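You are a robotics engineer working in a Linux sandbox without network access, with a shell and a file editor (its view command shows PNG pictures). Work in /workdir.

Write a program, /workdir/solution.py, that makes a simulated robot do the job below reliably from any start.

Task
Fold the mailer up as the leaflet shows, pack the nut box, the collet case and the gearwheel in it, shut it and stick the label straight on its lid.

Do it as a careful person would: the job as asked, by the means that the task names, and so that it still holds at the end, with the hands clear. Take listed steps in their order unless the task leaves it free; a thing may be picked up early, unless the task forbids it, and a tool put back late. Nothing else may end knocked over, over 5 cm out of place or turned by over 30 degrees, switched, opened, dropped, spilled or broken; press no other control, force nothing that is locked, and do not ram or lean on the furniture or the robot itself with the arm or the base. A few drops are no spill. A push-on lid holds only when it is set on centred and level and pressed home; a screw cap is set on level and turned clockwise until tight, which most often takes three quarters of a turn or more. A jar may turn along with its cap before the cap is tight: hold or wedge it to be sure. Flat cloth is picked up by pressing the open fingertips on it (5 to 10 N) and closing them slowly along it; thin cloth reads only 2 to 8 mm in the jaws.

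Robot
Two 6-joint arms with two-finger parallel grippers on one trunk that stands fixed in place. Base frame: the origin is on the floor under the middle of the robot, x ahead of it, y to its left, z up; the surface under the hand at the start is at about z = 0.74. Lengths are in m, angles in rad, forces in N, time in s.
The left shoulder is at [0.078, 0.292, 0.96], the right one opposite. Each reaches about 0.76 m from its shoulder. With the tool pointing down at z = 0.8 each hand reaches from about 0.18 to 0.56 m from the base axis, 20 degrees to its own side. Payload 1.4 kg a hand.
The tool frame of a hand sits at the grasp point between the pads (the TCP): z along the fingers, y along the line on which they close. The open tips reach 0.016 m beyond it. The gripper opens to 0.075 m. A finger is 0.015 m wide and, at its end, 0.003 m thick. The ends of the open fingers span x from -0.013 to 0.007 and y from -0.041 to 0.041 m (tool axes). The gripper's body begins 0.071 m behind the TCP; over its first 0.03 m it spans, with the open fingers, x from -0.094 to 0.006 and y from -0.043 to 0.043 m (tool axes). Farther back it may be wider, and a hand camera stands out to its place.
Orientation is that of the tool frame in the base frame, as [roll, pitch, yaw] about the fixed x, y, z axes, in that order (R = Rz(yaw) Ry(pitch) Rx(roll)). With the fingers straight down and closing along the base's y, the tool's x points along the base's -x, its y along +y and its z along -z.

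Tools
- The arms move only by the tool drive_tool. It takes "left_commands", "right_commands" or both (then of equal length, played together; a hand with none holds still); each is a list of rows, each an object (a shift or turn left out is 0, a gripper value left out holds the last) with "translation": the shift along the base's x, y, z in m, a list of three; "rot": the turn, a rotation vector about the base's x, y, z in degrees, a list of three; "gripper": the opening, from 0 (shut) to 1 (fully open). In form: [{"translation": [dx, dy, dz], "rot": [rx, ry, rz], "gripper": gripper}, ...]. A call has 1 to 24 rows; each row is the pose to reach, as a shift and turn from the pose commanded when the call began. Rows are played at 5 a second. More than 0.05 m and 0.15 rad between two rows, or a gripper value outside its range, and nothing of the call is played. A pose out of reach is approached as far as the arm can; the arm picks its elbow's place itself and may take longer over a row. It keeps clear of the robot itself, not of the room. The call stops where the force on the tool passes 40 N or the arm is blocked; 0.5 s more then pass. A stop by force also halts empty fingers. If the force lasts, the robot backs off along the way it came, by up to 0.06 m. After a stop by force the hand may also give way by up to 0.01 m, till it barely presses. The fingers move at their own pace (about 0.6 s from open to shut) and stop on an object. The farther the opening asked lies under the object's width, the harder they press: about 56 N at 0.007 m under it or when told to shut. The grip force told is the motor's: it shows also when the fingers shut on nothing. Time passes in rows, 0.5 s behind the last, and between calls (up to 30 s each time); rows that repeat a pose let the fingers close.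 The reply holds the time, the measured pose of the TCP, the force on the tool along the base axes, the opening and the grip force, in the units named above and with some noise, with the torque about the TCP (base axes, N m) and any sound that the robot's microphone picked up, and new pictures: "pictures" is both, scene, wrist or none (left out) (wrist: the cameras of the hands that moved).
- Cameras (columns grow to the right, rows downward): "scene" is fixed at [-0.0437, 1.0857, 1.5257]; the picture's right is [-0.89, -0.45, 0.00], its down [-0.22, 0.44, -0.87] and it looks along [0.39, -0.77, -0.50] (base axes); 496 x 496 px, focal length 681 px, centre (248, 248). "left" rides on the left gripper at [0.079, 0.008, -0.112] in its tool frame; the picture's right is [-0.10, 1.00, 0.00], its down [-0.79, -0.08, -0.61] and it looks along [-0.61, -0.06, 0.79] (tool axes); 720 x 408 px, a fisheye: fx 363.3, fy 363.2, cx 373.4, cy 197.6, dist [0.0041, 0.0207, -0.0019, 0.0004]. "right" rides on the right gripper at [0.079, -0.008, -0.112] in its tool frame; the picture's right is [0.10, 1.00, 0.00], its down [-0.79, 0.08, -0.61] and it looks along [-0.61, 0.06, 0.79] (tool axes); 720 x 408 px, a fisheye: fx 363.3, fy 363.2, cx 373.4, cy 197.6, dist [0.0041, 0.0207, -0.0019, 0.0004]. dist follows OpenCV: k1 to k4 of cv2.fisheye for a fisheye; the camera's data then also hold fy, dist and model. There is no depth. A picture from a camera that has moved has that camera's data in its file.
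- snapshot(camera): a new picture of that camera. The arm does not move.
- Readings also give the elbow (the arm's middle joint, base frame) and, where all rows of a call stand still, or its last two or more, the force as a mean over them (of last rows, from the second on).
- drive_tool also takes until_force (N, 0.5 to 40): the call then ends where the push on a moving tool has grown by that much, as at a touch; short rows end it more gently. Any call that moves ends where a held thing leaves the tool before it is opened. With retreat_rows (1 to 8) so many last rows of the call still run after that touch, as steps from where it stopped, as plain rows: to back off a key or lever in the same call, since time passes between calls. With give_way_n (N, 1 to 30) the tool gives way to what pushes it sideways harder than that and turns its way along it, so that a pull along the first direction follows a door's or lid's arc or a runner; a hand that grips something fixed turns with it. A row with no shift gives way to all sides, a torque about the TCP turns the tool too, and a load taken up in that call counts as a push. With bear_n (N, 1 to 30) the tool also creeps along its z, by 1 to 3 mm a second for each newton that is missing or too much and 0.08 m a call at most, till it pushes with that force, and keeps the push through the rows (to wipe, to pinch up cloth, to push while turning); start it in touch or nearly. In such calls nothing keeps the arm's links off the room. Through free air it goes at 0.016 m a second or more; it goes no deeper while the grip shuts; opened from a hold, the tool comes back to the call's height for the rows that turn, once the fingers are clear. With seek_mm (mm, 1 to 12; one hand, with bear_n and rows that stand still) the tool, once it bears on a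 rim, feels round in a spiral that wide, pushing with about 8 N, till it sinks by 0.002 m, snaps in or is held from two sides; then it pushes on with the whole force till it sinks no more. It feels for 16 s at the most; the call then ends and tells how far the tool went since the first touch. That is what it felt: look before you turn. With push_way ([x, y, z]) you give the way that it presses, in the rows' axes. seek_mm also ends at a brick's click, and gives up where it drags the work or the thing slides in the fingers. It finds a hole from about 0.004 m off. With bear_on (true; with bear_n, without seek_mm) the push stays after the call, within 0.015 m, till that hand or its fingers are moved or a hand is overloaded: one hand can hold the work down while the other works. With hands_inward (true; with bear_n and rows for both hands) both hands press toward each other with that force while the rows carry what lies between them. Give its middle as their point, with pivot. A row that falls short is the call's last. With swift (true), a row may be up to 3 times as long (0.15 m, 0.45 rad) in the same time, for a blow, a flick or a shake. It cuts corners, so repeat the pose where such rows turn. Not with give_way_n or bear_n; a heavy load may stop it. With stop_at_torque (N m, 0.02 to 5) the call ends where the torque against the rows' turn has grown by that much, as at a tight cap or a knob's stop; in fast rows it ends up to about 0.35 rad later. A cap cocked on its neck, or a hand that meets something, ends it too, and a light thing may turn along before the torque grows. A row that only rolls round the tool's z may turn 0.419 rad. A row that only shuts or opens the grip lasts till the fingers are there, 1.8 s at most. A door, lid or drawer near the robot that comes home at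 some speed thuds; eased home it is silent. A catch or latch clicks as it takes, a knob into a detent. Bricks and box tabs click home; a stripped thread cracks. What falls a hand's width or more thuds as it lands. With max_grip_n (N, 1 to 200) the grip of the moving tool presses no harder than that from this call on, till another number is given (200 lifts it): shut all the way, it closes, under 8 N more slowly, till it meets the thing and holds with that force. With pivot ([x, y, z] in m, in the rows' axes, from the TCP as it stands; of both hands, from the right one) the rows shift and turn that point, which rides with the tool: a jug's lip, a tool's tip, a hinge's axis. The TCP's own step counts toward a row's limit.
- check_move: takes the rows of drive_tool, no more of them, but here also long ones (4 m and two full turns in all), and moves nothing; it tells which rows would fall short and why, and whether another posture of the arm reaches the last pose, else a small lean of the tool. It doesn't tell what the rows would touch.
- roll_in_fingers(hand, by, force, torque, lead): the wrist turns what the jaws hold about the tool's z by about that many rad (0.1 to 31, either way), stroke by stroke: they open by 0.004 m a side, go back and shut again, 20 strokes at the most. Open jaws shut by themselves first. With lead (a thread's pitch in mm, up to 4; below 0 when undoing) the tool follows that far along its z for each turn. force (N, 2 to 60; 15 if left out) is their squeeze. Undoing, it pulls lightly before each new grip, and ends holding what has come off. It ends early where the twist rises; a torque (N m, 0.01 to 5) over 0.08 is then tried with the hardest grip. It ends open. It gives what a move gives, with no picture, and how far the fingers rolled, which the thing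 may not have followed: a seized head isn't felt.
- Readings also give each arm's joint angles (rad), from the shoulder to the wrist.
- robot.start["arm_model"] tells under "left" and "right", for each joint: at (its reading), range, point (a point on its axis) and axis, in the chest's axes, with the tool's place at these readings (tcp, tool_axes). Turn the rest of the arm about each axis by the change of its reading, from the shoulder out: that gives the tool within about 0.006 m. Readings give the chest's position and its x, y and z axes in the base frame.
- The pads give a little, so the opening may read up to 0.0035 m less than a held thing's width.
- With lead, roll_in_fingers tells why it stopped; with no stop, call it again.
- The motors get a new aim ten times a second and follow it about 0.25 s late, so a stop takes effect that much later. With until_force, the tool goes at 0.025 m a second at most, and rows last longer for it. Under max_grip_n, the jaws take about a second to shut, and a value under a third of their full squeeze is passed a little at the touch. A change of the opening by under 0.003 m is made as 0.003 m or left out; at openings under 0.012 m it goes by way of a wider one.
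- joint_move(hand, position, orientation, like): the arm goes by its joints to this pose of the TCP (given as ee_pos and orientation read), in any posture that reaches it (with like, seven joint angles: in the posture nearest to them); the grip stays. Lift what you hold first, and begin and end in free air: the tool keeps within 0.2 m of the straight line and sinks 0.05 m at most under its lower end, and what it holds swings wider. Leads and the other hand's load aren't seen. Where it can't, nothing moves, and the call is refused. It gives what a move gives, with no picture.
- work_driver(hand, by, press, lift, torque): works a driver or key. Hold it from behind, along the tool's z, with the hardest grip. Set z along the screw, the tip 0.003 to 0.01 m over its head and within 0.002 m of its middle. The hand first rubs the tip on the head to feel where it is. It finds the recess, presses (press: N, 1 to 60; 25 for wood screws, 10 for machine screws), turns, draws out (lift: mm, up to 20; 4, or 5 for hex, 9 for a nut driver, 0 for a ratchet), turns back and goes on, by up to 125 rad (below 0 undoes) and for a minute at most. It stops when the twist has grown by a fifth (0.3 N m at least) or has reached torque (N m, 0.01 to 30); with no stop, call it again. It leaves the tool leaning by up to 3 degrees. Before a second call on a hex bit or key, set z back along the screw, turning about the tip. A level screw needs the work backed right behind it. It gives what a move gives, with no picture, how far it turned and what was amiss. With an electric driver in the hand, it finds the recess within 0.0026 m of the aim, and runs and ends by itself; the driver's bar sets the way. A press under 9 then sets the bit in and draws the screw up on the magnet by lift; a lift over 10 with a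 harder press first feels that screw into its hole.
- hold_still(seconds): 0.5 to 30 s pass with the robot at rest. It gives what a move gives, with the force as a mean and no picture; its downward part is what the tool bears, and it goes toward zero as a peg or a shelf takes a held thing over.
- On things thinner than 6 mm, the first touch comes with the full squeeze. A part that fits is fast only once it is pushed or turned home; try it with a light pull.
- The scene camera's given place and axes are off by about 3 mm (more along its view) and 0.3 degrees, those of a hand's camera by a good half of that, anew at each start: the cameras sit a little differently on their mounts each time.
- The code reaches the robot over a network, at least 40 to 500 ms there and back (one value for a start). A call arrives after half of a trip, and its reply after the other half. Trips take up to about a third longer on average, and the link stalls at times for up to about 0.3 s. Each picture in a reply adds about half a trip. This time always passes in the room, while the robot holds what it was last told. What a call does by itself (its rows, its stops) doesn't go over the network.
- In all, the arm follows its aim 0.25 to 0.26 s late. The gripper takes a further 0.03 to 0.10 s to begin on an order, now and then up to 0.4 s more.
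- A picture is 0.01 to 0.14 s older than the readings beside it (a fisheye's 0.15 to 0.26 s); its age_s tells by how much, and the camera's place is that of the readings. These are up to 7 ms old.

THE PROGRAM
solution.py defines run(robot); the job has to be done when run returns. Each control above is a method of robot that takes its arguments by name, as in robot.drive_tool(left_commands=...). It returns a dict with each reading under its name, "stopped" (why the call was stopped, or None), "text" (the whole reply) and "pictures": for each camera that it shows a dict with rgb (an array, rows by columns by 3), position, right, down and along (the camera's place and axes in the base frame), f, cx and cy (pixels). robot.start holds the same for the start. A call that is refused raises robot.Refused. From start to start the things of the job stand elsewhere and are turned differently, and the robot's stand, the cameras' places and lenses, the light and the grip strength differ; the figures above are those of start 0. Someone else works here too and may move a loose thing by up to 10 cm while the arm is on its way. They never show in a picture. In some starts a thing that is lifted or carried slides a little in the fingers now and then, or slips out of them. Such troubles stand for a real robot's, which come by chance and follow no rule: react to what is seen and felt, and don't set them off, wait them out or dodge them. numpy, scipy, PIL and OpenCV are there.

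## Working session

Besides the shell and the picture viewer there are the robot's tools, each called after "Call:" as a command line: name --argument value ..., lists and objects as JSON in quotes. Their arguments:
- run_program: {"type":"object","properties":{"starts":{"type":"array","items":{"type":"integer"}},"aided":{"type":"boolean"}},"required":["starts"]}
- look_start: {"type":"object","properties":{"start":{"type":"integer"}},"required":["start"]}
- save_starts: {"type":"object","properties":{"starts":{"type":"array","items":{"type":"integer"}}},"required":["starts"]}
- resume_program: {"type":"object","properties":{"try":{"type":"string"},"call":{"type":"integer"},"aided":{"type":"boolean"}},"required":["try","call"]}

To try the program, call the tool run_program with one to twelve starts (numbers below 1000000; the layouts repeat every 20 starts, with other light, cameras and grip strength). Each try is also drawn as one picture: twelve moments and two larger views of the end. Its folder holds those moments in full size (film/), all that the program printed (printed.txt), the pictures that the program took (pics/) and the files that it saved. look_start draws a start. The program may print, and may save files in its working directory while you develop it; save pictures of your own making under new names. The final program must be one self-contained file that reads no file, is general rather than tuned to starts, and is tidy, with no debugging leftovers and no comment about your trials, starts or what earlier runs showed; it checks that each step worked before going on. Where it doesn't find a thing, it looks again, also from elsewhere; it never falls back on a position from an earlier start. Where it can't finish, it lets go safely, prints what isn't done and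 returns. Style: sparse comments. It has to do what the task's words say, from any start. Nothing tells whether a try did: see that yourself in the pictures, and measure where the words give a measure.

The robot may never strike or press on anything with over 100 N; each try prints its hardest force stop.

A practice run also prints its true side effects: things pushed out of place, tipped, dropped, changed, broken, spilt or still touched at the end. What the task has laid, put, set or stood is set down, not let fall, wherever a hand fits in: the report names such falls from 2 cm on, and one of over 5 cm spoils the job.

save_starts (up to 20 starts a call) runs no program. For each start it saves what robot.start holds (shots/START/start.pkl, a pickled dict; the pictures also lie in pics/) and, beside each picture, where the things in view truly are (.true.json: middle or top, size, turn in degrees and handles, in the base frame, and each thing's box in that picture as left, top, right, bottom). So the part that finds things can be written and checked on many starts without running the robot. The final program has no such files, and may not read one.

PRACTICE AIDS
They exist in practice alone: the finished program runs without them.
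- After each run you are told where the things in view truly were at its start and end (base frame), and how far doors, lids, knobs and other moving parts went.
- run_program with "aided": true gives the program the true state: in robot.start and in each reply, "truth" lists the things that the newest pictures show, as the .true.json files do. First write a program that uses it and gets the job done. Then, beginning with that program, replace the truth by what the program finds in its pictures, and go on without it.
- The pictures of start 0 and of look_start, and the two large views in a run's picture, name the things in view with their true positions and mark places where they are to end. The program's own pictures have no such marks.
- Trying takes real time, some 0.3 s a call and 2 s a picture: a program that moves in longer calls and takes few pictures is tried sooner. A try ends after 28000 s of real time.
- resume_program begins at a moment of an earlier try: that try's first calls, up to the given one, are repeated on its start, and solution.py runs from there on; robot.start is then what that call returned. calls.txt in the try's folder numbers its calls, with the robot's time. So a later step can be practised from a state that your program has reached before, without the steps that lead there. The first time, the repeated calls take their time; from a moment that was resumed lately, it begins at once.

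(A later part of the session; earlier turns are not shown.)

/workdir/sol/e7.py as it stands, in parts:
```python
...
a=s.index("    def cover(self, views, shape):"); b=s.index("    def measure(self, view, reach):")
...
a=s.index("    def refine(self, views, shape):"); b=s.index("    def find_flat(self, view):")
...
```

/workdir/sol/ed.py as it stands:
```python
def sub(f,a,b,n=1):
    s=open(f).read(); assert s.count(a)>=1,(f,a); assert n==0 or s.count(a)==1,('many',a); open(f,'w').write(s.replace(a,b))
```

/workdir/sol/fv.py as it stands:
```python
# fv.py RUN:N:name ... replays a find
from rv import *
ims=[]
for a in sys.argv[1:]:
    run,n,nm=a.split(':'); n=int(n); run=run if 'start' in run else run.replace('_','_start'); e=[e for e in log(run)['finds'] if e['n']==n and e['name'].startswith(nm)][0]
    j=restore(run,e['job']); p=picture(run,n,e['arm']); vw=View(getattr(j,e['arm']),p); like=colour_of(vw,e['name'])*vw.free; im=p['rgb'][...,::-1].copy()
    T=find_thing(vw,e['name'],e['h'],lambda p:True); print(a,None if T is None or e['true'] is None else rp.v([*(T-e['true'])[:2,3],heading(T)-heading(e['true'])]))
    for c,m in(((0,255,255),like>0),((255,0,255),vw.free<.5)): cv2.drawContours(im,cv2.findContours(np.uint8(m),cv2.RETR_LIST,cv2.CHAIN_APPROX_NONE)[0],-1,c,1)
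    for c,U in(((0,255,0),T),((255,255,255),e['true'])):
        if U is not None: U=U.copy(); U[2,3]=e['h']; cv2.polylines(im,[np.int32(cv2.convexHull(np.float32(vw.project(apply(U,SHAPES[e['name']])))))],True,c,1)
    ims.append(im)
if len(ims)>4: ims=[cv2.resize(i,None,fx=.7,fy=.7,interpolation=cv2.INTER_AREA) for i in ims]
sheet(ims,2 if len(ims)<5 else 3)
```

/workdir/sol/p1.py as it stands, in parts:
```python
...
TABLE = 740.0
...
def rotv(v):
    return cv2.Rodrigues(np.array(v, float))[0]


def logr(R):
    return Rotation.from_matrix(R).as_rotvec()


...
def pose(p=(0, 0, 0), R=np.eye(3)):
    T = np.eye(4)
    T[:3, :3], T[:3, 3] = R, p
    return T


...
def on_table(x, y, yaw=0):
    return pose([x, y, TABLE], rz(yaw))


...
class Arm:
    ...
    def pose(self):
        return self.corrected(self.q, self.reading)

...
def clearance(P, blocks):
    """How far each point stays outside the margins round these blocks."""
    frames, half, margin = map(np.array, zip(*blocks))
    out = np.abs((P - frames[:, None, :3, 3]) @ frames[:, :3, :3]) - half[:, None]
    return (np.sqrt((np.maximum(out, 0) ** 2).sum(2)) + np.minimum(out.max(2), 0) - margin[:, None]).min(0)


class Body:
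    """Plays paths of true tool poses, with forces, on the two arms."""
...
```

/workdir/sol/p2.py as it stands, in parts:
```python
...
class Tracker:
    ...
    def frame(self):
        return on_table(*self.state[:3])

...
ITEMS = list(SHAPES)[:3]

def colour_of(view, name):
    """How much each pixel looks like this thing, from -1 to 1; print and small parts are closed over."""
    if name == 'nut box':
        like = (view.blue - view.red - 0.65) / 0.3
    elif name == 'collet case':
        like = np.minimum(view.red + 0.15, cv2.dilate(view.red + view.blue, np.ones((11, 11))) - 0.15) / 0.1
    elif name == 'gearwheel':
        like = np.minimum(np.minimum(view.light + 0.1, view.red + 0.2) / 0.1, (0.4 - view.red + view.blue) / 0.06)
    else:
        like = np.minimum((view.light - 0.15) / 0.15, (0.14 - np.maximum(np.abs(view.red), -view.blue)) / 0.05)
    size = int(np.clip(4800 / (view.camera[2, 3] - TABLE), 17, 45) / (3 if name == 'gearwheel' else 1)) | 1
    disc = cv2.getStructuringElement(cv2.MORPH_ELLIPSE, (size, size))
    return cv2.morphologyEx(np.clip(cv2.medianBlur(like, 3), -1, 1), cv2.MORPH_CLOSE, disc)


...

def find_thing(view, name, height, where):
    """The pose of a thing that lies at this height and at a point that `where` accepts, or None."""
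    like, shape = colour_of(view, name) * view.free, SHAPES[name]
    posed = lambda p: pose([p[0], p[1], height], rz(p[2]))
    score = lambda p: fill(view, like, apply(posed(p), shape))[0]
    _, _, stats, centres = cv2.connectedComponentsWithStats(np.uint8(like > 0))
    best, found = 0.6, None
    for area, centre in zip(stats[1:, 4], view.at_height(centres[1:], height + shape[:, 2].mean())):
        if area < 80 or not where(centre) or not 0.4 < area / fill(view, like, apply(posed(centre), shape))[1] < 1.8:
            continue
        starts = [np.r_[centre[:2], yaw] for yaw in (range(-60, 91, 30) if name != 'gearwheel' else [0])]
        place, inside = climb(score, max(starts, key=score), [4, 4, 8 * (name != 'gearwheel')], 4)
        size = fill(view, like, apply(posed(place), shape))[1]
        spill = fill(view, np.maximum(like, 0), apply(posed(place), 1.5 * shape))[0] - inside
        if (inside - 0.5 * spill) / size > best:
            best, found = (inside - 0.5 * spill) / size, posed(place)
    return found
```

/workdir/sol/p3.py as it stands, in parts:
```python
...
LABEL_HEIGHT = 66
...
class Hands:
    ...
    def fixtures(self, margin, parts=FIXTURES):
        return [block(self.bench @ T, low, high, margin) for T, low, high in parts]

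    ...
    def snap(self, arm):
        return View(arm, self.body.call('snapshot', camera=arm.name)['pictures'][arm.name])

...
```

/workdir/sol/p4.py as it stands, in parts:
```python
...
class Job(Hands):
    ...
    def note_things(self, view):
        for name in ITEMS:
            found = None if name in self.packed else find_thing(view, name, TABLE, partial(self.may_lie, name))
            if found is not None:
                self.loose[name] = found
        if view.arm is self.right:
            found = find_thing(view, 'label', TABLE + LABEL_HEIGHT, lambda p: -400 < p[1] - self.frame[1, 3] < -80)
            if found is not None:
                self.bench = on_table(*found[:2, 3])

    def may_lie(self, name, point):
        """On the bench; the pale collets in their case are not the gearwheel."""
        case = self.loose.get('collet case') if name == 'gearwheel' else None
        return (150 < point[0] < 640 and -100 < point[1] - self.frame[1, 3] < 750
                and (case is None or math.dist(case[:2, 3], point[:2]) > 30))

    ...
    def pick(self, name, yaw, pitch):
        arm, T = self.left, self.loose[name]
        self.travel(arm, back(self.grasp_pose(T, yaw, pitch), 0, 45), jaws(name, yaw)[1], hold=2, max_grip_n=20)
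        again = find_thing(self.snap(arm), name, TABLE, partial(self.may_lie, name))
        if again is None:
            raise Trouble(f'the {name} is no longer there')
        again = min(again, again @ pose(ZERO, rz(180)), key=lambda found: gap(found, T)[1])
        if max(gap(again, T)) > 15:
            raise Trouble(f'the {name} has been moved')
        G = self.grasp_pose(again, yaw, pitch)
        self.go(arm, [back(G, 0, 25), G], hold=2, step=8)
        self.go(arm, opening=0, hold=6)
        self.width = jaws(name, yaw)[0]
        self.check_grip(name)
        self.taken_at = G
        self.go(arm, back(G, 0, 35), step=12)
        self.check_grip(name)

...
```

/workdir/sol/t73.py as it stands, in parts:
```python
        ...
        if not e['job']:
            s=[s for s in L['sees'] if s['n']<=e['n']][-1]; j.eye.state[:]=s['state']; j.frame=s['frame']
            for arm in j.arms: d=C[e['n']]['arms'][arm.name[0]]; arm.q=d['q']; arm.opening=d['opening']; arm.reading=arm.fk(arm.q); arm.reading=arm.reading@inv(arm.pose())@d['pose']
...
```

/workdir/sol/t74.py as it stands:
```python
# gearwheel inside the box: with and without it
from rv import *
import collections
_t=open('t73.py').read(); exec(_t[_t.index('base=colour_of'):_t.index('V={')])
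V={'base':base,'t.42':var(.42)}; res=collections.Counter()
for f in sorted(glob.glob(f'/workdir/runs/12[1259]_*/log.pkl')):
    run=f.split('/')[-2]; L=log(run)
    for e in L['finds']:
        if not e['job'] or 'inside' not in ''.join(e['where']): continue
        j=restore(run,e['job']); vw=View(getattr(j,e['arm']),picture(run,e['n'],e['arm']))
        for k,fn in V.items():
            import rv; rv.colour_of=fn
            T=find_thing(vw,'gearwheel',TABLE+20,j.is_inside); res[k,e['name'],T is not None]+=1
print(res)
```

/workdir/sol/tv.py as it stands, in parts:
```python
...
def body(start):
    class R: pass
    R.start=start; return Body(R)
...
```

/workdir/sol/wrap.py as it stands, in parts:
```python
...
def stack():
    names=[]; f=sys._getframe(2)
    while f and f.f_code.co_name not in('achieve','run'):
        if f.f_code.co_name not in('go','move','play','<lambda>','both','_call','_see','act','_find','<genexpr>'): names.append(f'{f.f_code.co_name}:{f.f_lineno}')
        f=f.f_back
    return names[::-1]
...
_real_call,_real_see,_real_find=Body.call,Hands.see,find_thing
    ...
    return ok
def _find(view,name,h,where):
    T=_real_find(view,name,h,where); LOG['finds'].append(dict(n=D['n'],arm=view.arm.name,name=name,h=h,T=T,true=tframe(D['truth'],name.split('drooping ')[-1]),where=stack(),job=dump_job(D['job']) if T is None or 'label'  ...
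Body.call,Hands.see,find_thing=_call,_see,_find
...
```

```bash
cd /workdir/sol; export OMP_NUM_THREADS=1 OPENBLAS_NUM_THREADS=1; python3 - <<'E'
from ed import sub
sub('p2.py','''        like = np.minimum(np.minimum(view.light + 0.1, view.red + 0.2) / 0.1, (0.4 - view.red + view.blue) / 0.06)
''','''        table = view.free * (view.red < -0.28)
        shade = np.minimum(cv2.blur(view.light * table, (121, 121)) / (cv2.blur(table, (121, 121)) + 0.02) + 0.15, 0)
        like = np.minimum(np.minimum(view.light - shade + 0.1, view.red + 0.2) / 0.1, (0.4 - view.red + view.blue) / 0.06)
''')
sub('p4.py','''        for name in ITEMS:
            found = None if name in self.packed else find_thing(view, name, TABLE, partial(self.may_lie, name))
            if found is not None:
                self.loose[name] = found
        if view.arm is self.right:
            found = find_thing(view, 'label', TABLE + LABEL_HEIGHT, lambda p: -400 < p[1] - self.frame[1, 3] < -80)
            if found is not None:
                self.bench = on_table(*found[:2, 3])
''','''        if view.arm is self.right:
            found = find_thing(view, 'label', TABLE + LABEL_HEIGHT, lambda p: -400 < p[1] - self.frame[1, 3] < -80)
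            if found is not None:
                self.bench = on_table(*found[:2, 3])
        for name in ITEMS:
            found = None if name in self.packed else find_thing(view, name, TABLE, partial(self.may_lie, name))
            if found is not None:
                self.loose[name] = found
''')
sub('p4.py','''        """On the bench; the pale collets in their case are not the gearwheel."""
        case = self.loose.get('collet case') if name == 'gearwheel' else None
        return (150 < point[0] < 640 and -100 < point[1] - self.frame[1, 3] < 750
''','''        """On the free bench; the pale collets in their case are not the gearwheel."""
        case = self.loose.get('collet case') if name == 'gearwheel' else None
        return (150 < point[0] < 640 and -100 < point[1] - self.frame[1, 3] < 750
                and (self.bench is None or clearance(point[None], self.fixtures(-8))[0] > 0)
''')
E
sed -i "s/^V=.*/V={'base':var(.1),'new':base}/" t73.py; sed -i "s/^V={'base':base,'t.42':var(.42)}/V={'base':var(.1),'new':base}/" t74.py; sed -i "s/j.frame=s\['frame'\]/j.frame=s['frame']; j.bench=j.bench if j.bench is not None else L['acts'][1]['cp']['job']['bench']/" t73.py; python3 t73.py '12[1259]'; python3 t74.py
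```

```text
base 702 found 442 of 702 pickmiss [('122_start47', 40), ('129_start87', 41), ('129_start87', 55), ('129_start87', 69)] false [] diff [0. 0. 0.]
new 702 found 454 of 702 pickmiss [] false [('122_start47', 21, '(407,584)'), ('129_start97', 8, '(603,177)')] diff [0.5 1.  1.9]
Counter({('base', 'collet case', False): 59, ('new', 'collet case', False): 59, ('base', 'nut box', False): 55, ('new', 'nut box', False): 55, ('base', 'gearwheel', True): 33, ('new', 'gearwheel', False): 20, ('new', 'gearwheel', True): 16, ('base', 'gearwheel', False): 3})
```

```bash
cd /workdir/sol; export OMP_NUM_THREADS=1 OPENBLAS_NUM_THREADS=1; python3 - <<'E'
from ed import sub
sub('p2.py','''        table = view.free * (view.red < -0.28)
        shade = np.minimum(cv2.blur(view.light * table, (121, 121)) / (cv2.blur(table, (121, 121)) + 0.02) + 0.15, 0)
        like = np.minimum(np.minimum(view.light - shade + 0.1, view.red + 0.2) / 0.1, (0.4 - view.red + view.blue) / 0.06)
''','''        like = np.minimum(np.minimum(view.light + shade + 0.1, view.red + 0.2) / 0.1, (0.4 - view.red + view.blue) / 0.06)
''')
sub('p2.py','def colour_of(view, name):','def colour_of(view, name, shade):')
sub('p2.py','def find_thing(view, name, height, where):','def find_thing(view, name, height, where, shade=0):')
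sub('p2.py','colour_of(view, name) * view.free','colour_of(view, name, shade) * view.free')
sub('p4.py','again = find_thing(self.snap(arm), name, TABLE, partial(self.may_lie, name))','again = find_thing(self.snap(arm), name, TABLE, partial(self.may_lie, name), shade=0.32)')
sub('wrap.py','''def _find(view,name,h,where):
    T=_real_find(view,name,h,where)''','''def _find(view,name,h,where,**k):
    T=_real_find(view,name,h,where,**k)''')
sub('fv.py',"colour_of(vw,e['name'])","colour_of(vw,e['name'],0)")
E
cat dry.py | head -40
```

```text
import sys,json,pickle,inspect,time,traceback
exec(''.join(open(f'/workdir/sol/p{i}.py').read() for i in(1,2,3,4))+open('/workdir/sol/dv.py').read())
import os; ONLY=os.environ.get('ONLY','')
C={}; exec(open('/workdir/dev/tools.py').read(),C); Cvx=C['Cvx']; _box=C['_box']
def m(T): T=T.copy(); T[:3,3]/=1e3; return T
LOCAL={}
def cloud(T,op):
    k=round(op/5)*5
    if k not in LOCAL: P=C['cloud'](C['pieces'](np.eye(4),k/1e3)); LOCAL[k]=P[::2]
    return apply(m(T),LOCAL[k])
def dry(s,verbose=False):
    st=pickle.load(open(f'/workdir/shots/{s}/start.pkl','rb'))
    TR={t['name']:t for c in('scene','left','right') for t in json.load(open(f'/workdir/shots/{s}/pics/000_{c}.true.json'))['things']}
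    class R: start=st; Refused=KeyError
    job=Job(R); b=job.body; lx,ly=TR['label']['centre'][:2]
    world={n:on_table(*1e3*np.array(TR[n]['centre'][:2]),TR[n]['yaw']) for n in ITEMS}; S=dict(t=0,carry=None,calls=0,peeled=False); worst={}
    env=[e for e in C['envs'](lx,ly) if e.name!='table']+[Cvx('wall',_box((1e3*lx+180,1e3*lx+400),(-900,900),(0,1600)),1)]
    def where():
        names=[]; f=sys._getframe()
        while f.f_code.co_name!='dry': names.append(f.f_code.co_name); f=f.f_back
        keep=[n for n in names[::-1] if n not in('achieve','go','move','play','note','where','command_for','<lambda>','both','call','follow','overfold')]
        return '.'.join(keep[:1]+keep[1:][-2:])
    def note(key,v,lim):
        if v<lim:
            k=(where(),key); worst[k]=min(worst.get(k,99),v)
    real=Arm.command_for; rec=[]
    def command_for(arm,G,q,f):
        try: c,q=real(arm,G,q,f)
        except Trouble: q,miss=arm.ik(G,q); c=G; note(arm.name[0]+' REACH',-miss,0)
        rec.append((arm,arm.fk(q),c,q,G)); return c,q
    def play(rows,options):
        S['t']+=0.2*len(rows)+0.8*math.ceil(len(rows)/24); S['calls']+=math.ceil(len(rows)/24); last={}; lastc={}; b.clicks+='latch' in where()
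        for a in rows[-1]:
            o=rows[-1][a][1]
            if o is not None:
                w=where(); was=a.opening; a.opening=o
                if o==0 and 'pinch' in w: a.opening=2.5
                if o==0 and w.endswith('pick'):
                    S['carry']=n=min(world,key=lambda n:gap(world[n],a.goal)[0]); S['grip']=inv(a.goal)@world.pop(n); a.opening=jaws(n,sys._getframe(3).f_locals['yaw'])[0]-1
                elif S['carry'] and a.side>0 and o>was:
```

```bash
cd /workdir/sol; export OMP_NUM_THREADS=1 OPENBLAS_NUM_THREADS=1; cat > xi.py <<'E'

# fault injection: a call is cut short and both aims are reset, as at a force stop
_plain_call=Body.call; INJ=dict(rng=None,p=0.012,left=6)
def _inject(body,tool,**k):
    if INJ['rng'] is None: INJ['rng']=np.random.default_rng(int(1e5*abs(body.robot.start['left_ee_pos'][0]+body.robot.start['right_wrist_force'][1]/7+body.robot.start['left_moment'][0])))
    names=[h for h in('left','right') if h+'_commands' in k]; w=''.join(stack())
    if tool!='drive_tool' or 'travel' in w or 'start_afresh' in w or 'finish' in w or len(k[names[0]+'_commands'])<3 or INJ['rng'].random()>INJ['p'] or not INJ['left']: return _plain_call(body,tool,**k)
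    INJ['left']-=1; n=int(INJ['rng'].integers(1,len(k[names[0]+'_commands']))); cmd={a.name:a.command for a in body.arms}
    def step(T,row): return pose(T[:3,3]+1e3*np.array(row['translation']),rotv(np.radians(row['rot']))@T[:3,:3])
    for h in names:
        rows=k[h+'_commands']; last=rows[-1]; first=pose(cmd[h][:3,3]-1e3*np.array(last['translation']),rotv(np.radians(last['rot'])).T@cmd[h][:3,:3])
        k[h+'_commands']=rows[:n]; cmd[h]=step(first,rows[n-1])
    _plain_call(body,tool,**k); here={a.name:a.reading for a in body.arms}
    rows={h+'_commands':[{'translation':((here[h][:3,3]-cmd[h][:3,3])*u/1e3).tolist(),'rot':(u*np.degrees(logr(here[h][:3,:3]@cmd[h][:3,:3].T))).tolist()} for u in(.2,.4,.6,.8,1)] for h in here}
    r=dict(_plain_call(body,'drive_tool',**rows)); r['stopped']='INJECTED'; return r
Body.call=_inject
E
./mk TMAX=4500 FIX=0 x=xi.py
```

```text
(no output)
```

Call:
run_program --starts '[200,201,202,203,204,205,206,207,208,209,210,211]' --aided true

```text
start 200: the program ran to its end; ended at 2144 s after 824 calls; force stops 0; side effects: none; picture: runs/132_start200/film.png
truly, at the start (base frame, m): mailer middle [0.42, -0.067, 0.741], turned -92.0 degrees; nut box middle [0.379, 0.254, 0.748], turned 179.0 degrees; mailer inside top [0.424, -0.067, 0.743], turned -92.0 degrees; collet case middle [0.407, 0.375, 0.748], turned -47.0 degrees; gearwheel middle [0.479, 0.252, 0.748], turned -157.0 degrees; label middle [0.61, -0.28, 0.806], turned -90.0 degrees; mailer left front ear middle [0.342, 0.039, 0.741], turned to -0.0 degrees (shut 90.0, open 0.0); mailer front wall middle [0.337, -0.064, 0.741], turned to 0.0 degrees (shut 90.0, open 0.0); mailer left inner wall middle [0.427, 0.12, 0.741], turned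 to -0.0 degrees (shut 90.0, open 0.0); mailer left wall top middle [0.426, 0.085, 0.741], turned to -0.0 degrees (shut 90.0, open 0.0); mailer right front ear middle [0.334, -0.166, 0.741], turned to -0.0 degrees (shut 90.0, open 0.0); mailer left outer wall middle [0.425, 0.049, 0.741], turned to -0.0 degrees (shut 90.0, open 0.0); mailer right outer wall middle [0.416, -0.183, 0.741], turned to -0.0 degrees (shut 90.0, open 0.0); mailer right wall top middle [0.414, -0.218, 0.741], turned to -0.0 degrees (shut 90.0, open 0.0); mailer left back ear middle [0.507, 0.033, 0.741], turned to 0.0 degrees (shut 90.0, open 0.0); mailer right inner wall middle [0.413, -0.253, 0.741], turned to -0.0 degrees (shut 90.0, open 0.0)
truly, at the end (base frame, m): label middle [0.394, -0.04, 0.806], turned -88.0 degrees; mailer left wall top middle [0.389, 0.036, 0.807], turned to 88.7 degrees (shut 90.0, open 0.0); mailer right wall top middle [0.396, -0.124, 0.807], turned to 89.3 degrees (shut 90.0, open 0.0); mailer left outer wall middle [0.389, 0.04, 0.774], turned to 89.6 degrees (shut 90.0, open 0.0); mailer right outer wall middle [0.396, -0.127, 0.774], turned to 89.6 degrees (shut 90.0, open 0.0); mailer left inner wall middle [0.389, 0.032, 0.775], turned to 90.6 degrees (shut 90.0, open 0.0); mailer left lid wing middle [0.391, 0.025, 0.781], turned to 96.9 degrees (shut 90.0, open 0.0); mailer right inner wall middle [0.396, -0.12, 0.775], turned to 90.1 degrees (shut 90.0, open 0.0); mailer right lid wing middle [0.397, -0.115, 0.78], turned to 92.5 degrees (shut 90.0, open 0.0); mailer lid middle [0.393, -0.044, 0.804], turned to 91.5 degrees (shut 90.0, open 0.0); mailer front wall middle [0.341, -0.046, 0.774], turned to 89.2 degrees (shut 90.0, open 0.0); mailer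 tuck flap middle [0.344, -0.046, 0.773], turned to 88.1 degrees (shut 90.0, open 0.0); red gear guard middle [0.39, -0.585, 0.765], turned -90.0 degrees; motor module middle [0.29, -0.581, 0.766], turned -90.0 degrees; mailer back wall middle [0.444, -0.042, 0.774], turned to 91.2 degrees (shut 90.0, open 0.0); leaflet middle [0.632, 0.309, 0.873], turned -88.0 degrees
truly, parts that move: mailer left front ear turns from 90 (shut) to 0 (open) degrees: -0 at the start, -5.8 to 138.8 on the way, 89.4 at the end; mailer front wall turns from 90 (shut) to 0 (open) degrees: 0 at the start, 0 to 137.7 on the way, 89.2 at the end; mailer left inner wall turns from 90 (shut) to 0 (open) degrees: -0 at the start, -0 to 154.7 on the way, 90.6 at the end; mailer left wall top turns from 90 (shut) to 0 (open) degrees: -0 at the start, -0.9 to 90.3 on the way, 88.7 at the end; mailer right front ear turns from 90 (shut) to 0 (open) degrees: -0 at the start, -5.8 to 133.3 on the way, 89.4 at the end; mailer left outer wall turns from 90 (shut) to 0 (open) degrees: -0 at the start, -0 to 90.4 on the way, 89.6 at the end; mailer right outer wall turns from 90 (shut) to 0 (open) degrees: -0 at the start, -0.2 to 90.4 on the way, 89.6 at the end; mailer right wall top turns from 90 (shut) to 0 (open) degrees: -0 at the start, -0 to 92 on the way, 89.3 at the end
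finished t2144 troubles 5

start 201: the program ran to its end; ended at 2535 s after 969 calls; force stops 0; side effects: none; picture: runs/132_start201/film.png
truly, at the start (base frame, m): mailer middle [0.35, -0.121, 0.741], turned -98.0 degrees; nut box middle [0.367, 0.202, 0.748], turned -23.0 degrees; mailer inside top [0.354, -0.122, 0.743], turned -98.0 degrees; collet case middle [0.317, 0.358, 0.748], turned 49.0 degrees; gearwheel middle [0.278, 0.154, 0.748], turned -135.0 degrees; label middle [0.51, -0.33, 0.806], turned -90.0 degrees; mailer front wall middle [0.268, -0.109, 0.741], turned to 0.0 degrees (shut 90.0, open 0.0); mailer left front ear middle [0.283, -0.008, 0.741], turned to -0.0 degrees (shut 90.0, open 0.0); mailer left outer wall middle [0.366, -0.006, 0.741], turned to -0.0 degrees (shut 90.0, open 0.0); mailer back wall middle [0.434, -0.133, 0.741], turned to -0.0 degrees (shut 90.0, open 0.0); mailer right front ear middle [0.254, -0.211, 0.741], turned to -0.0 degrees (shut 90.0, open 0.0); mailer right outer wall middle [0.334, -0.236, 0.741], turned to -0.0 degrees (shut 90.0, open 0.0); mailer left wall top middle [0.371, 0.029, 0.741], turned to -0.0 degrees (shut 90.0, open 0.0); mailer left back ear middle [0.446, -0.031, 0.741], turned to 0.0 degrees (shut 90.0, open 0.0); mailer right back ear middle [0.418, -0.234, 0.741], turned to 0.0 degrees (shut 90.0, open 0.0); mailer right wall top middle [0.329, -0.271, 0.741], turned to -0.0 degrees (shut 90.0, open 0.0)
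truly, at the end (base frame, m): label middle [0.387, -0.127, 0.806], turned -88.0 degrees; mailer left wall top middle [0.387, -0.051, 0.807], turned to 88.3 degrees (shut 90.0, open 0.0); mailer right wall top middle [0.39, -0.212, 0.807], turned to 88.9 degrees (shut 90.0, open 0.0); mailer left outer wall middle [0.387, -0.048, 0.774], turned to 89.6 degrees (shut 90.0, open 0.0); mailer right outer wall middle [0.39, -0.215, 0.774], turned to 89.6 degrees (shut 90.0, open 0.0); mailer left lid wing middle [0.389, -0.06, 0.78], turned to 91.2 degrees (shut 90.0, open 0.0); mailer left inner wall middle [0.387, -0.055, 0.775], turned to 91.0 degrees (shut 90.0, open 0.0); mailer right inner wall middle [0.39, -0.208, 0.775], turned to 90.5 degrees (shut 90.0, open 0.0); mailer right lid wing middle [0.392, -0.202, 0.78], turned to 93.0 degrees (shut 90.0, open 0.0); red gear guard middle [0.29, -0.634, 0.765], turned -90.0 degrees; mailer lid middle [0.389, -0.131, 0.804], turned to 91.5 degrees (shut 90.0, open 0.0); leaflet middle [0.589, 0.254, 0.873], turned -92.0 degrees; mailer front wall middle [0.337, -0.132, 0.774], turned to 89.2 degrees (shut 90.0, open 0.0); mailer tuck flap middle [0.34, -0.132, 0.773], turned to 88.1 degrees (shut 90.0, open 0.0); motor module middle [0.19, -0.631, 0.766], turned -90.0 degrees; mailer back wall middle [0.44, -0.13, 0.774], turned to 91.2 degrees (shut 90.0, open 0.0)
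truly, parts that move: mailer front wall turns from 90 (shut) to 0 (open) degrees: 0 at the start, 0 to 141.7 on the way, 89.2 at the end; mailer left front ear turns from 90 (shut) to 0 (open) degrees: -0 at the start, -14.1 to 139.5 on the way, 89.4 at the end; mailer left outer wall turns from 90 (shut) to 0 (open) degrees: -0 at the start, -0 to 90.4 on the way, 89.6 at the end; mailer back wall turns from 90 (shut) to 0 (open) degrees: -0 at the start, -0 to 143 on the way, 91.2 at the end; mailer right front ear turns from 90 (shut) to 0 (open) degrees: -0 at the start, -14.9 to 133.9 on the way, 89.4 at the end; mailer right outer wall turns from 90 (shut) to 0 (open) degrees: -0 at the start, -0 to 90.4 on the way, 89.6 at the end; mailer left wall top turns from 90 (shut) to 0 (open) degrees: -0 at the start, -0.1 to 90.1 on the way, 88.3 at the end; mailer left back ear turns from 90 (shut) to 0 (open) degrees: 0 at the start, -14.1 to 148.4 on the way, 89.4 at the end
finished t2535 troubles 6

start 202: the program ran to its end; ended at 2259 s after 887 calls; force stops 1, the hardest at 40 N; side effects: none; picture: runs/132_start202/film.png
truly, at the start (base frame, m): mailer middle [0.296, -0.203, 0.741], turned -60.0 degrees; nut box middle [0.288, 0.187, 0.748], turned -130.0 degrees; mailer inside top [0.299, -0.201, 0.743], turned -60.0 degrees; collet case middle [0.292, 0.31, 0.748], turned -179.0 degrees; gearwheel middle [0.255, 0.098, 0.748], turned 174.0 degrees; label middle [0.46, -0.38, 0.806], turned -90.0 degrees; mailer right outer wall middle [0.354, -0.303, 0.741], turned to -0.0 degrees (shut 90.0, open 0.0); mailer right back ear middle [0.418, -0.25, 0.741], turned to 0.0 degrees (shut 90.0, open 0.0); mailer right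 wall top middle [0.372, -0.334, 0.741], turned to -0.0 degrees (shut 90.0, open 0.0); mailer right inner wall middle [0.389, -0.365, 0.741], turned to -0.0 degrees (shut 90.0, open 0.0); mailer back wall middle [0.368, -0.161, 0.741], turned to -0.0 degrees (shut 90.0, open 0.0); leaflet middle [0.498, 0.211, 0.873], turned -91.0 degrees; mailer right front ear middle [0.276, -0.333, 0.741], turned to -0.0 degrees (shut 90.0, open 0.0); mailer right lid wing middle [0.487, -0.202, 0.741], turned to 0.0 degrees (shut 90.0, open 0.0); mailer front wall middle [0.223, -0.245, 0.741], turned to 0.0 degrees (shut 90.0, open 0.0); mailer left lid wing middle [0.391, -0.037, 0.741], turned to 0.0 degrees (shut 90.0, open 0.0)
truly, at the end (base frame, m): mailer middle [0.396, -0.216, 0.741], turned -89.0 degrees; label middle [0.398, -0.214, 0.806], turned -88.0 degrees; mailer left wall top middle [0.394, -0.136, 0.807], turned to 89.3 degrees (shut 90.0, open 0.0); mailer right wall top middle [0.398, -0.297, 0.807], turned to 89.0 degrees (shut 90.0, open 0.0); mailer left front ear middle [0.365, -0.137, 0.773], turned to 89.4 degrees (shut 90.0, open 0.0); mailer left outer wall middle [0.394, -0.133, 0.774], turned to 89.6 degrees (shut 90.0, open 0.0); mailer right outer wall middle [0.398, -0.3, 0.774], turned to 89.6 degrees (shut 90.0, open 0.0); mailer left inner wall middle [0.394, -0.14, 0.775], turned to 90.1 degrees (shut 90.0, open 0.0); mailer left lid wing middle [0.396, -0.146, 0.78], turned to 93.5 degrees (shut 90.0, open 0.0); red gear guard middle [0.24, -0.685, 0.765], turned -90.0 degrees; mailer right lid wing middle [0.399, -0.288, 0.78], turned to 89.8 degrees (shut 90.0, open 0.0); mailer right inner wall middle [0.398, -0.293, 0.775], turned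 to 90.3 degrees (shut 90.0, open 0.0); leaflet middle [0.515, 0.218, 0.873], turned -87.0 degrees; mailer lid middle [0.396, -0.216, 0.804], turned to 91.5 degrees (shut 90.0, open 0.0); spindle gear middle [0.35, -0.743, 0.767], turned 0.0 degrees; mailer front wall middle [0.344, -0.218, 0.774], turned to 89.2 degrees (shut 90.0, open 0.0)
truly, parts that move: mailer right outer wall turns from 90 (shut) to 0 (open) degrees: -0 at the start, -0 to 90.4 on the way, 89.6 at the end; mailer right back ear turns from 90 (shut) to 0 (open) degrees: 0 at the start, -0.9 to 141.9 on the way, 89.4 at the end; mailer right wall top turns from 90 (shut) to 0 (open) degrees: -0 at the start, -0 to 91.9 on the way, 89 at the end; mailer right inner wall turns from 90 (shut) to 0 (open) degrees: -0 at the start, -0 to 154.1 on the way, 90.3 at the end; mailer back wall turns from 90 (shut) to 0 (open) degrees: -0 at the start, -0 to 142.8 on the way, 91.2 at the end; mailer right front ear turns from 90 (shut) to 0 (open) degrees: -0 at the start, -12.7 to 132.8 on the way, 89.4 at the end; mailer right lid wing turns from 90 (shut) to 0 (open) degrees: 0 at the start, 0 to 153.4 on the way, 89.8 at the end; mailer front wall turns from 90 (shut) to 0 (open) degrees: 0 at the start, 0 to 140.8 on the way, 89.2 at the end
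finished t2259 troubles 1

start 203: the program ran to its end; ended at 1876 s after 756 calls; force stops 0; side effects: spares box flap is still touched; picture: runs/132_start203/film.png
truly, at the start (base frame, m): mailer middle [0.411, -0.057, 0.741], turned -88.0 degrees; nut box middle [0.427, 0.218, 0.748], turned 173.0 degrees; mailer inside top [0.415, -0.056, 0.743], turned -88.0 degrees; collet case middle [0.338, 0.32, 0.748], turned -30.0 degrees; gearwheel middle [0.333, 0.399, 0.748], turned -42.0 degrees; label middle [0.51, -0.28, 0.806], turned -90.0 degrees; red gear guard middle [0.29, -0.584, 0.765], turned -90.0 degrees; mailer left inner wall middle [0.405, 0.13, 0.741], turned to -0.0 degrees (shut 90.0, open 0.0); motor module middle [0.19, -0.581, 0.766], turned -90.0 degrees; mailer left wall top middle [0.406, 0.095, 0.741], turned to -0.0 degrees (shut 90.0, open 0.0); mailer left front ear middle [0.325, 0.044, 0.741], turned to -0.0 degrees (shut 90.0, open 0.0); leaflet middle [0.585, 0.304, 0.873], turned -89.0 degrees; mailer left outer wall middle [0.407, 0.059, 0.741], turned to -0.0 degrees (shut 90.0, open 0.0); spindle gear middle [0.4, -0.643, 0.767], turned 0.0 degrees; mailer right inner wall middle [0.416, -0.243, 0.741], turned to -0.0 degrees (shut 90.0, open 0.0); headstock middle [0.22, -0.675, 0.776], turned -90.0 degrees
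truly, at the end (base frame, m): mailer middle [0.432, -0.08, 0.741], turned -74.0 degrees; nut box middle [0.421, -0.055, 0.751], turned -162.0 degrees; collet case middle [0.437, -0.106, 0.751], turned 12.0 degrees; gearwheel middle [0.426, -0.056, 0.768], turned 36.0 degrees; label middle [0.51, -0.28, 0.806], turned -90.0 degrees; mailer tuck flap middle [0.399, -0.089, 0.868], turned to 85.4 degrees (shut 90.0, open 0.0); mailer front wall middle [0.383, -0.094, 0.774], turned to 90.5 degrees (shut 90.0, open 0.0); mailer left lid wing middle [0.415, -0.011, 0.83], turned to 94.0 degrees (shut 90.0, open 0.0); mailer lid middle [0.452, -0.074, 0.846], turned to 39.0 degrees (shut 90.0, open 0.0); mailer left wall top middle [0.41, -0.002, 0.807], turned to 89.0 degrees (shut 90.0, open 0.0); mailer right lid wing middle [0.454, -0.148, 0.83], turned to 90.6 degrees (shut 90.0, open 0.0); mailer left inner wall middle [0.411, -0.006, 0.775], turned to 90.4 degrees (shut 90.0, open 0.0); mailer left outer wall middle [0.409, 0.001, 0.774], turned to 89.6 degrees (shut 90.0, open 0.0); mailer right wall top middle [0.454, -0.157, 0.807], turned to 89.0 degrees (shut 90.0, open 0.0); mailer right inner wall middle [0.453, -0.153, 0.775], turned to 90.4 degrees (shut 90.0, open 0.0); mailer back wall middle [0.482, -0.065, 0.774], turned to 89.7 degrees (shut 90.0, open 0.0)
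truly, parts that move: mailer left inner wall turns from 90 (shut) to 0 (open) degrees: -0 at the start, -0 to 154.4 on the way, 90.4 at the end; mailer left wall top turns from 90 (shut) to 0 (open) degrees: -0 at the start, -0.1 to 90.4 on the way, 89 at the end; mailer left front ear turns from 90 (shut) to 0 (open) degrees: -0 at the start, -19.3 to 139.4 on the way, 89.4 at the end; mailer left outer wall turns from 90 (shut) to 0 (open) degrees: -0 at the start, -0 to 90.4 on the way, 89.6 at the end; mailer right inner wall turns from 90 (shut) to 0 (open) degrees: -0 at the start, -0 to 154.3 on the way, 90.4 at the end; mailer right front ear turns from 90 (shut) to 0 (open) degrees: -0 at the start, -19.3 to 134.4 on the way, 89.4 at the end; mailer right wall top turns from 90 (shut) to 0 (open) degrees: -0 at the start, -0 to 91.8 on the way, 89 at the end; mailer right outer wall turns from 90 (shut) to 0 (open) degrees: -0 at the start, -0 to 90.4 on the way, 89.6 at the end
NOT DONE shutting the lid t1876 troubles 4

start 204: the program ran to its end; ended at 2502 s after 990 calls; force stops 0; side effects: none; picture: runs/132_start204/film.png
truly, at the start (base frame, m): mailer middle [0.375, -0.136, 0.741], turned -94.0 degrees; nut box middle [0.405, 0.198, 0.748], turned -26.0 degrees; mailer inside top [0.379, -0.136, 0.743], turned -94.0 degrees; collet case middle [0.358, 0.394, 0.748], turned -111.0 degrees; gearwheel middle [0.28, 0.049, 0.748], turned -99.0 degrees; label middle [0.51, -0.33, 0.806], turned -90.0 degrees; mailer front wall middle [0.291, -0.129, 0.741], turned to 0.0 degrees (shut 90.0, open 0.0); mailer right front ear middle [0.284, -0.232, 0.741], turned to -0.0 degrees (shut 90.0, open 0.0); mailer left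 inner wall middle [0.389, 0.05, 0.741], turned to -0.0 degrees (shut 90.0, open 0.0); mailer right outer wall middle [0.366, -0.251, 0.741], turned to -0.0 degrees (shut 90.0, open 0.0); mailer left front ear middle [0.3, -0.027, 0.741], turned to -0.0 degrees (shut 90.0, open 0.0); mailer left wall top middle [0.386, 0.016, 0.741], turned to -0.0 degrees (shut 90.0, open 0.0); mailer right wall top middle [0.363, -0.287, 0.741], turned to -0.0 degrees (shut 90.0, open 0.0); mailer left outer wall middle [0.383, -0.02, 0.741], turned to -0.0 degrees (shut 90.0, open 0.0); mailer back wall middle [0.459, -0.142, 0.741], turned to -0.0 degrees (shut 90.0, open 0.0); mailer right back ear middle [0.449, -0.244, 0.741], turned to 0.0 degrees (shut 90.0, open 0.0)
truly, at the end (base frame, m): label middle [0.394, -0.129, 0.806], turned -89.0 degrees; mailer left wall top middle [0.395, -0.053, 0.807], turned to 89.3 degrees (shut 90.0, open 0.0); mailer right wall top middle [0.396, -0.213, 0.807], turned to 89.1 degrees (shut 90.0, open 0.0); mailer left outer wall middle [0.395, -0.05, 0.774], turned to 89.6 degrees (shut 90.0, open 0.0); mailer right outer wall middle [0.396, -0.217, 0.774], turned to 89.6 degrees (shut 90.0, open 0.0); mailer left lid wing middle [0.397, -0.061, 0.78], turned to 89.8 degrees (shut 90.0, open 0.0); mailer left inner wall middle [0.395, -0.057, 0.775], turned to 90.0 degrees (shut 90.0, open 0.0); mailer right lid wing middle [0.397, -0.205, 0.78], turned to 89.1 degrees (shut 90.0, open 0.0); mailer right inner wall middle [0.396, -0.209, 0.775], turned to 90.3 degrees (shut 90.0, open 0.0); red gear guard middle [0.29, -0.635, 0.765], turned -90.0 degrees; leaflet middle [0.584, 0.262, 0.873], turned -91.0 degrees; mailer lid middle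 [0.396, -0.133, 0.804], turned to 91.5 degrees (shut 90.0, open 0.0); mailer front wall middle [0.343, -0.133, 0.774], turned to 89.2 degrees (shut 90.0, open 0.0); mailer tuck flap middle [0.346, -0.133, 0.773], turned to 88.1 degrees (shut 90.0, open 0.0); motor module middle [0.19, -0.631, 0.766], turned -90.0 degrees; mailer back wall middle [0.446, -0.133, 0.774], turned to 91.2 degrees (shut 90.0, open 0.0)
truly, parts that move: mailer front wall turns from 90 (shut) to 0 (open) degrees: 0 at the start, 0 to 135.6 on the way, 89.2 at the end; mailer right front ear turns from 90 (shut) to 0 (open) degrees: -0 at the start, -1.6 to 153.6 on the way, 89.4 at the end; mailer left inner wall turns from 90 (shut) to 0 (open) degrees: -0 at the start, -0 to 154.1 on the way, 90 at the end; mailer right outer wall turns from 90 (shut) to 0 (open) degrees: -0 at the start, -2.7 to 91.7 on the way, 89.6 at the end; mailer left front ear turns from 90 (shut) to 0 (open) degrees: -0 at the start, -2.3 to 139.4 on the way, 89.4 at the end; mailer left wall top turns from 90 (shut) to 0 (open) degrees: -0 at the start, -0.1 to 90.2 on the way, 89.3 at the end; mailer right wall top turns from 90 (shut) to 0 (open) degrees: -0 at the start, -0.2 to 91.5 on the way, 89.1 at the end; mailer left outer wall turns from 90 (shut) to 0 (open) degrees: -0 at the start, -0 to 90.4 on the way, 89.6 at the end
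finished t2502 troubles 7

start 205: the program ran to its end; ended at 2031 s after 746 calls; force stops 0; side effects: none; picture: runs/132_start205/film.png
truly, at the start (base frame, m): mailer middle [0.337, 0.044, 0.741], turned -88.0 degrees; nut box middle [0.216, 0.332, 0.748], turned 170.0 degrees; mailer inside top [0.341, 0.044, 0.743], turned -88.0 degrees; collet case middle [0.333, 0.468, 0.748], turned 109.0 degrees; gearwheel middle [0.373, 0.391, 0.748], turned 47.0 degrees; label middle [0.46, -0.18, 0.806], turned -90.0 degrees; mailer front wall middle [0.253, 0.041, 0.741], turned to 0.0 degrees (shut 90.0, open 0.0); mailer left inner wall middle [0.332, 0.23, 0.741], turned to -0.0 degrees (shut 90.0, open 0.0); mailer right front ear middle [0.257, -0.061, 0.741], turned to -0.0 degrees (shut 90.0, open 0.0); mailer left front ear middle [0.252, 0.144, 0.741], turned to -0.0 degrees (shut 90.0, open 0.0); mailer left wall top middle [0.333, 0.195, 0.741], turned to -0.0 degrees (shut 90.0, open 0.0); mailer right outer wall middle [0.34, -0.072, 0.741], turned to -0.0 degrees (shut 90.0, open 0.0); mailer left outer wall middle [0.334, 0.159, 0.741], turned to -0.0 degrees (shut 90.0, open 0.0); mailer back wall middle [0.421, 0.046, 0.741], turned to -0.0 degrees (shut 90.0, open 0.0); mailer right wall top middle [0.341, -0.108, 0.741], turned to -0.0 degrees (shut 90.0, open 0.0); mailer right back ear middle [0.422, -0.057, 0.741], turned to 0.0 degrees (shut 90.0, open 0.0)
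truly, at the end (base frame, m): mailer middle [0.237, 0.002, 0.794], turned -75.0 degrees; nut box middle [0.216, 0.332, 0.748], turned 170.0 degrees; mailer inside top [0.238, 0.002, 0.79], turned -75.0 degrees; collet case middle [0.333, 0.468, 0.748], turned 109.0 degrees; gearwheel middle [0.276, 0.4, 0.748], turned 36.0 degrees; label middle [0.46, -0.18, 0.806], turned -90.0 degrees; mailer left inner wall middle [0.183, 0.181, 0.795], turned to 1.4 degrees (shut 90.0, open 0.0); mailer left wall top middle [0.193, 0.147, 0.795], turned to 1.4 degrees (shut 90.0, open 0.0); mailer left front ear middle [0.24, 0.106, 0.842], turned to 25.1 degrees (shut 90.0, open 0.0); mailer left outer wall middle [0.204, 0.113, 0.795], turned to -3.5 degrees (shut 90.0, open 0.0); mailer right front ear middle [0.29, -0.071, 0.828], turned to 80.0 degrees (shut 90.0, open 0.0); mailer right wall top middle [0.321, -0.105, 0.794], turned to 27.5 degrees (shut 90.0, open 0.0); mailer right outer wall middle [0.288, -0.092, 0.794], turned to 50.1 degrees (shut 90.0, open 0.0); mailer front wall middle [0.266, 0.009, 0.851], turned to 82.2 degrees (shut 90.0, open 0.0); mailer left back ear middle [0.241, 0.11, 0.742], turned to -2.4 degrees (shut 90.0, open 0.0); mailer right inner wall middle [0.325, -0.074, 0.795], turned to 86.3 degrees (shut 90.0, open 0.0)
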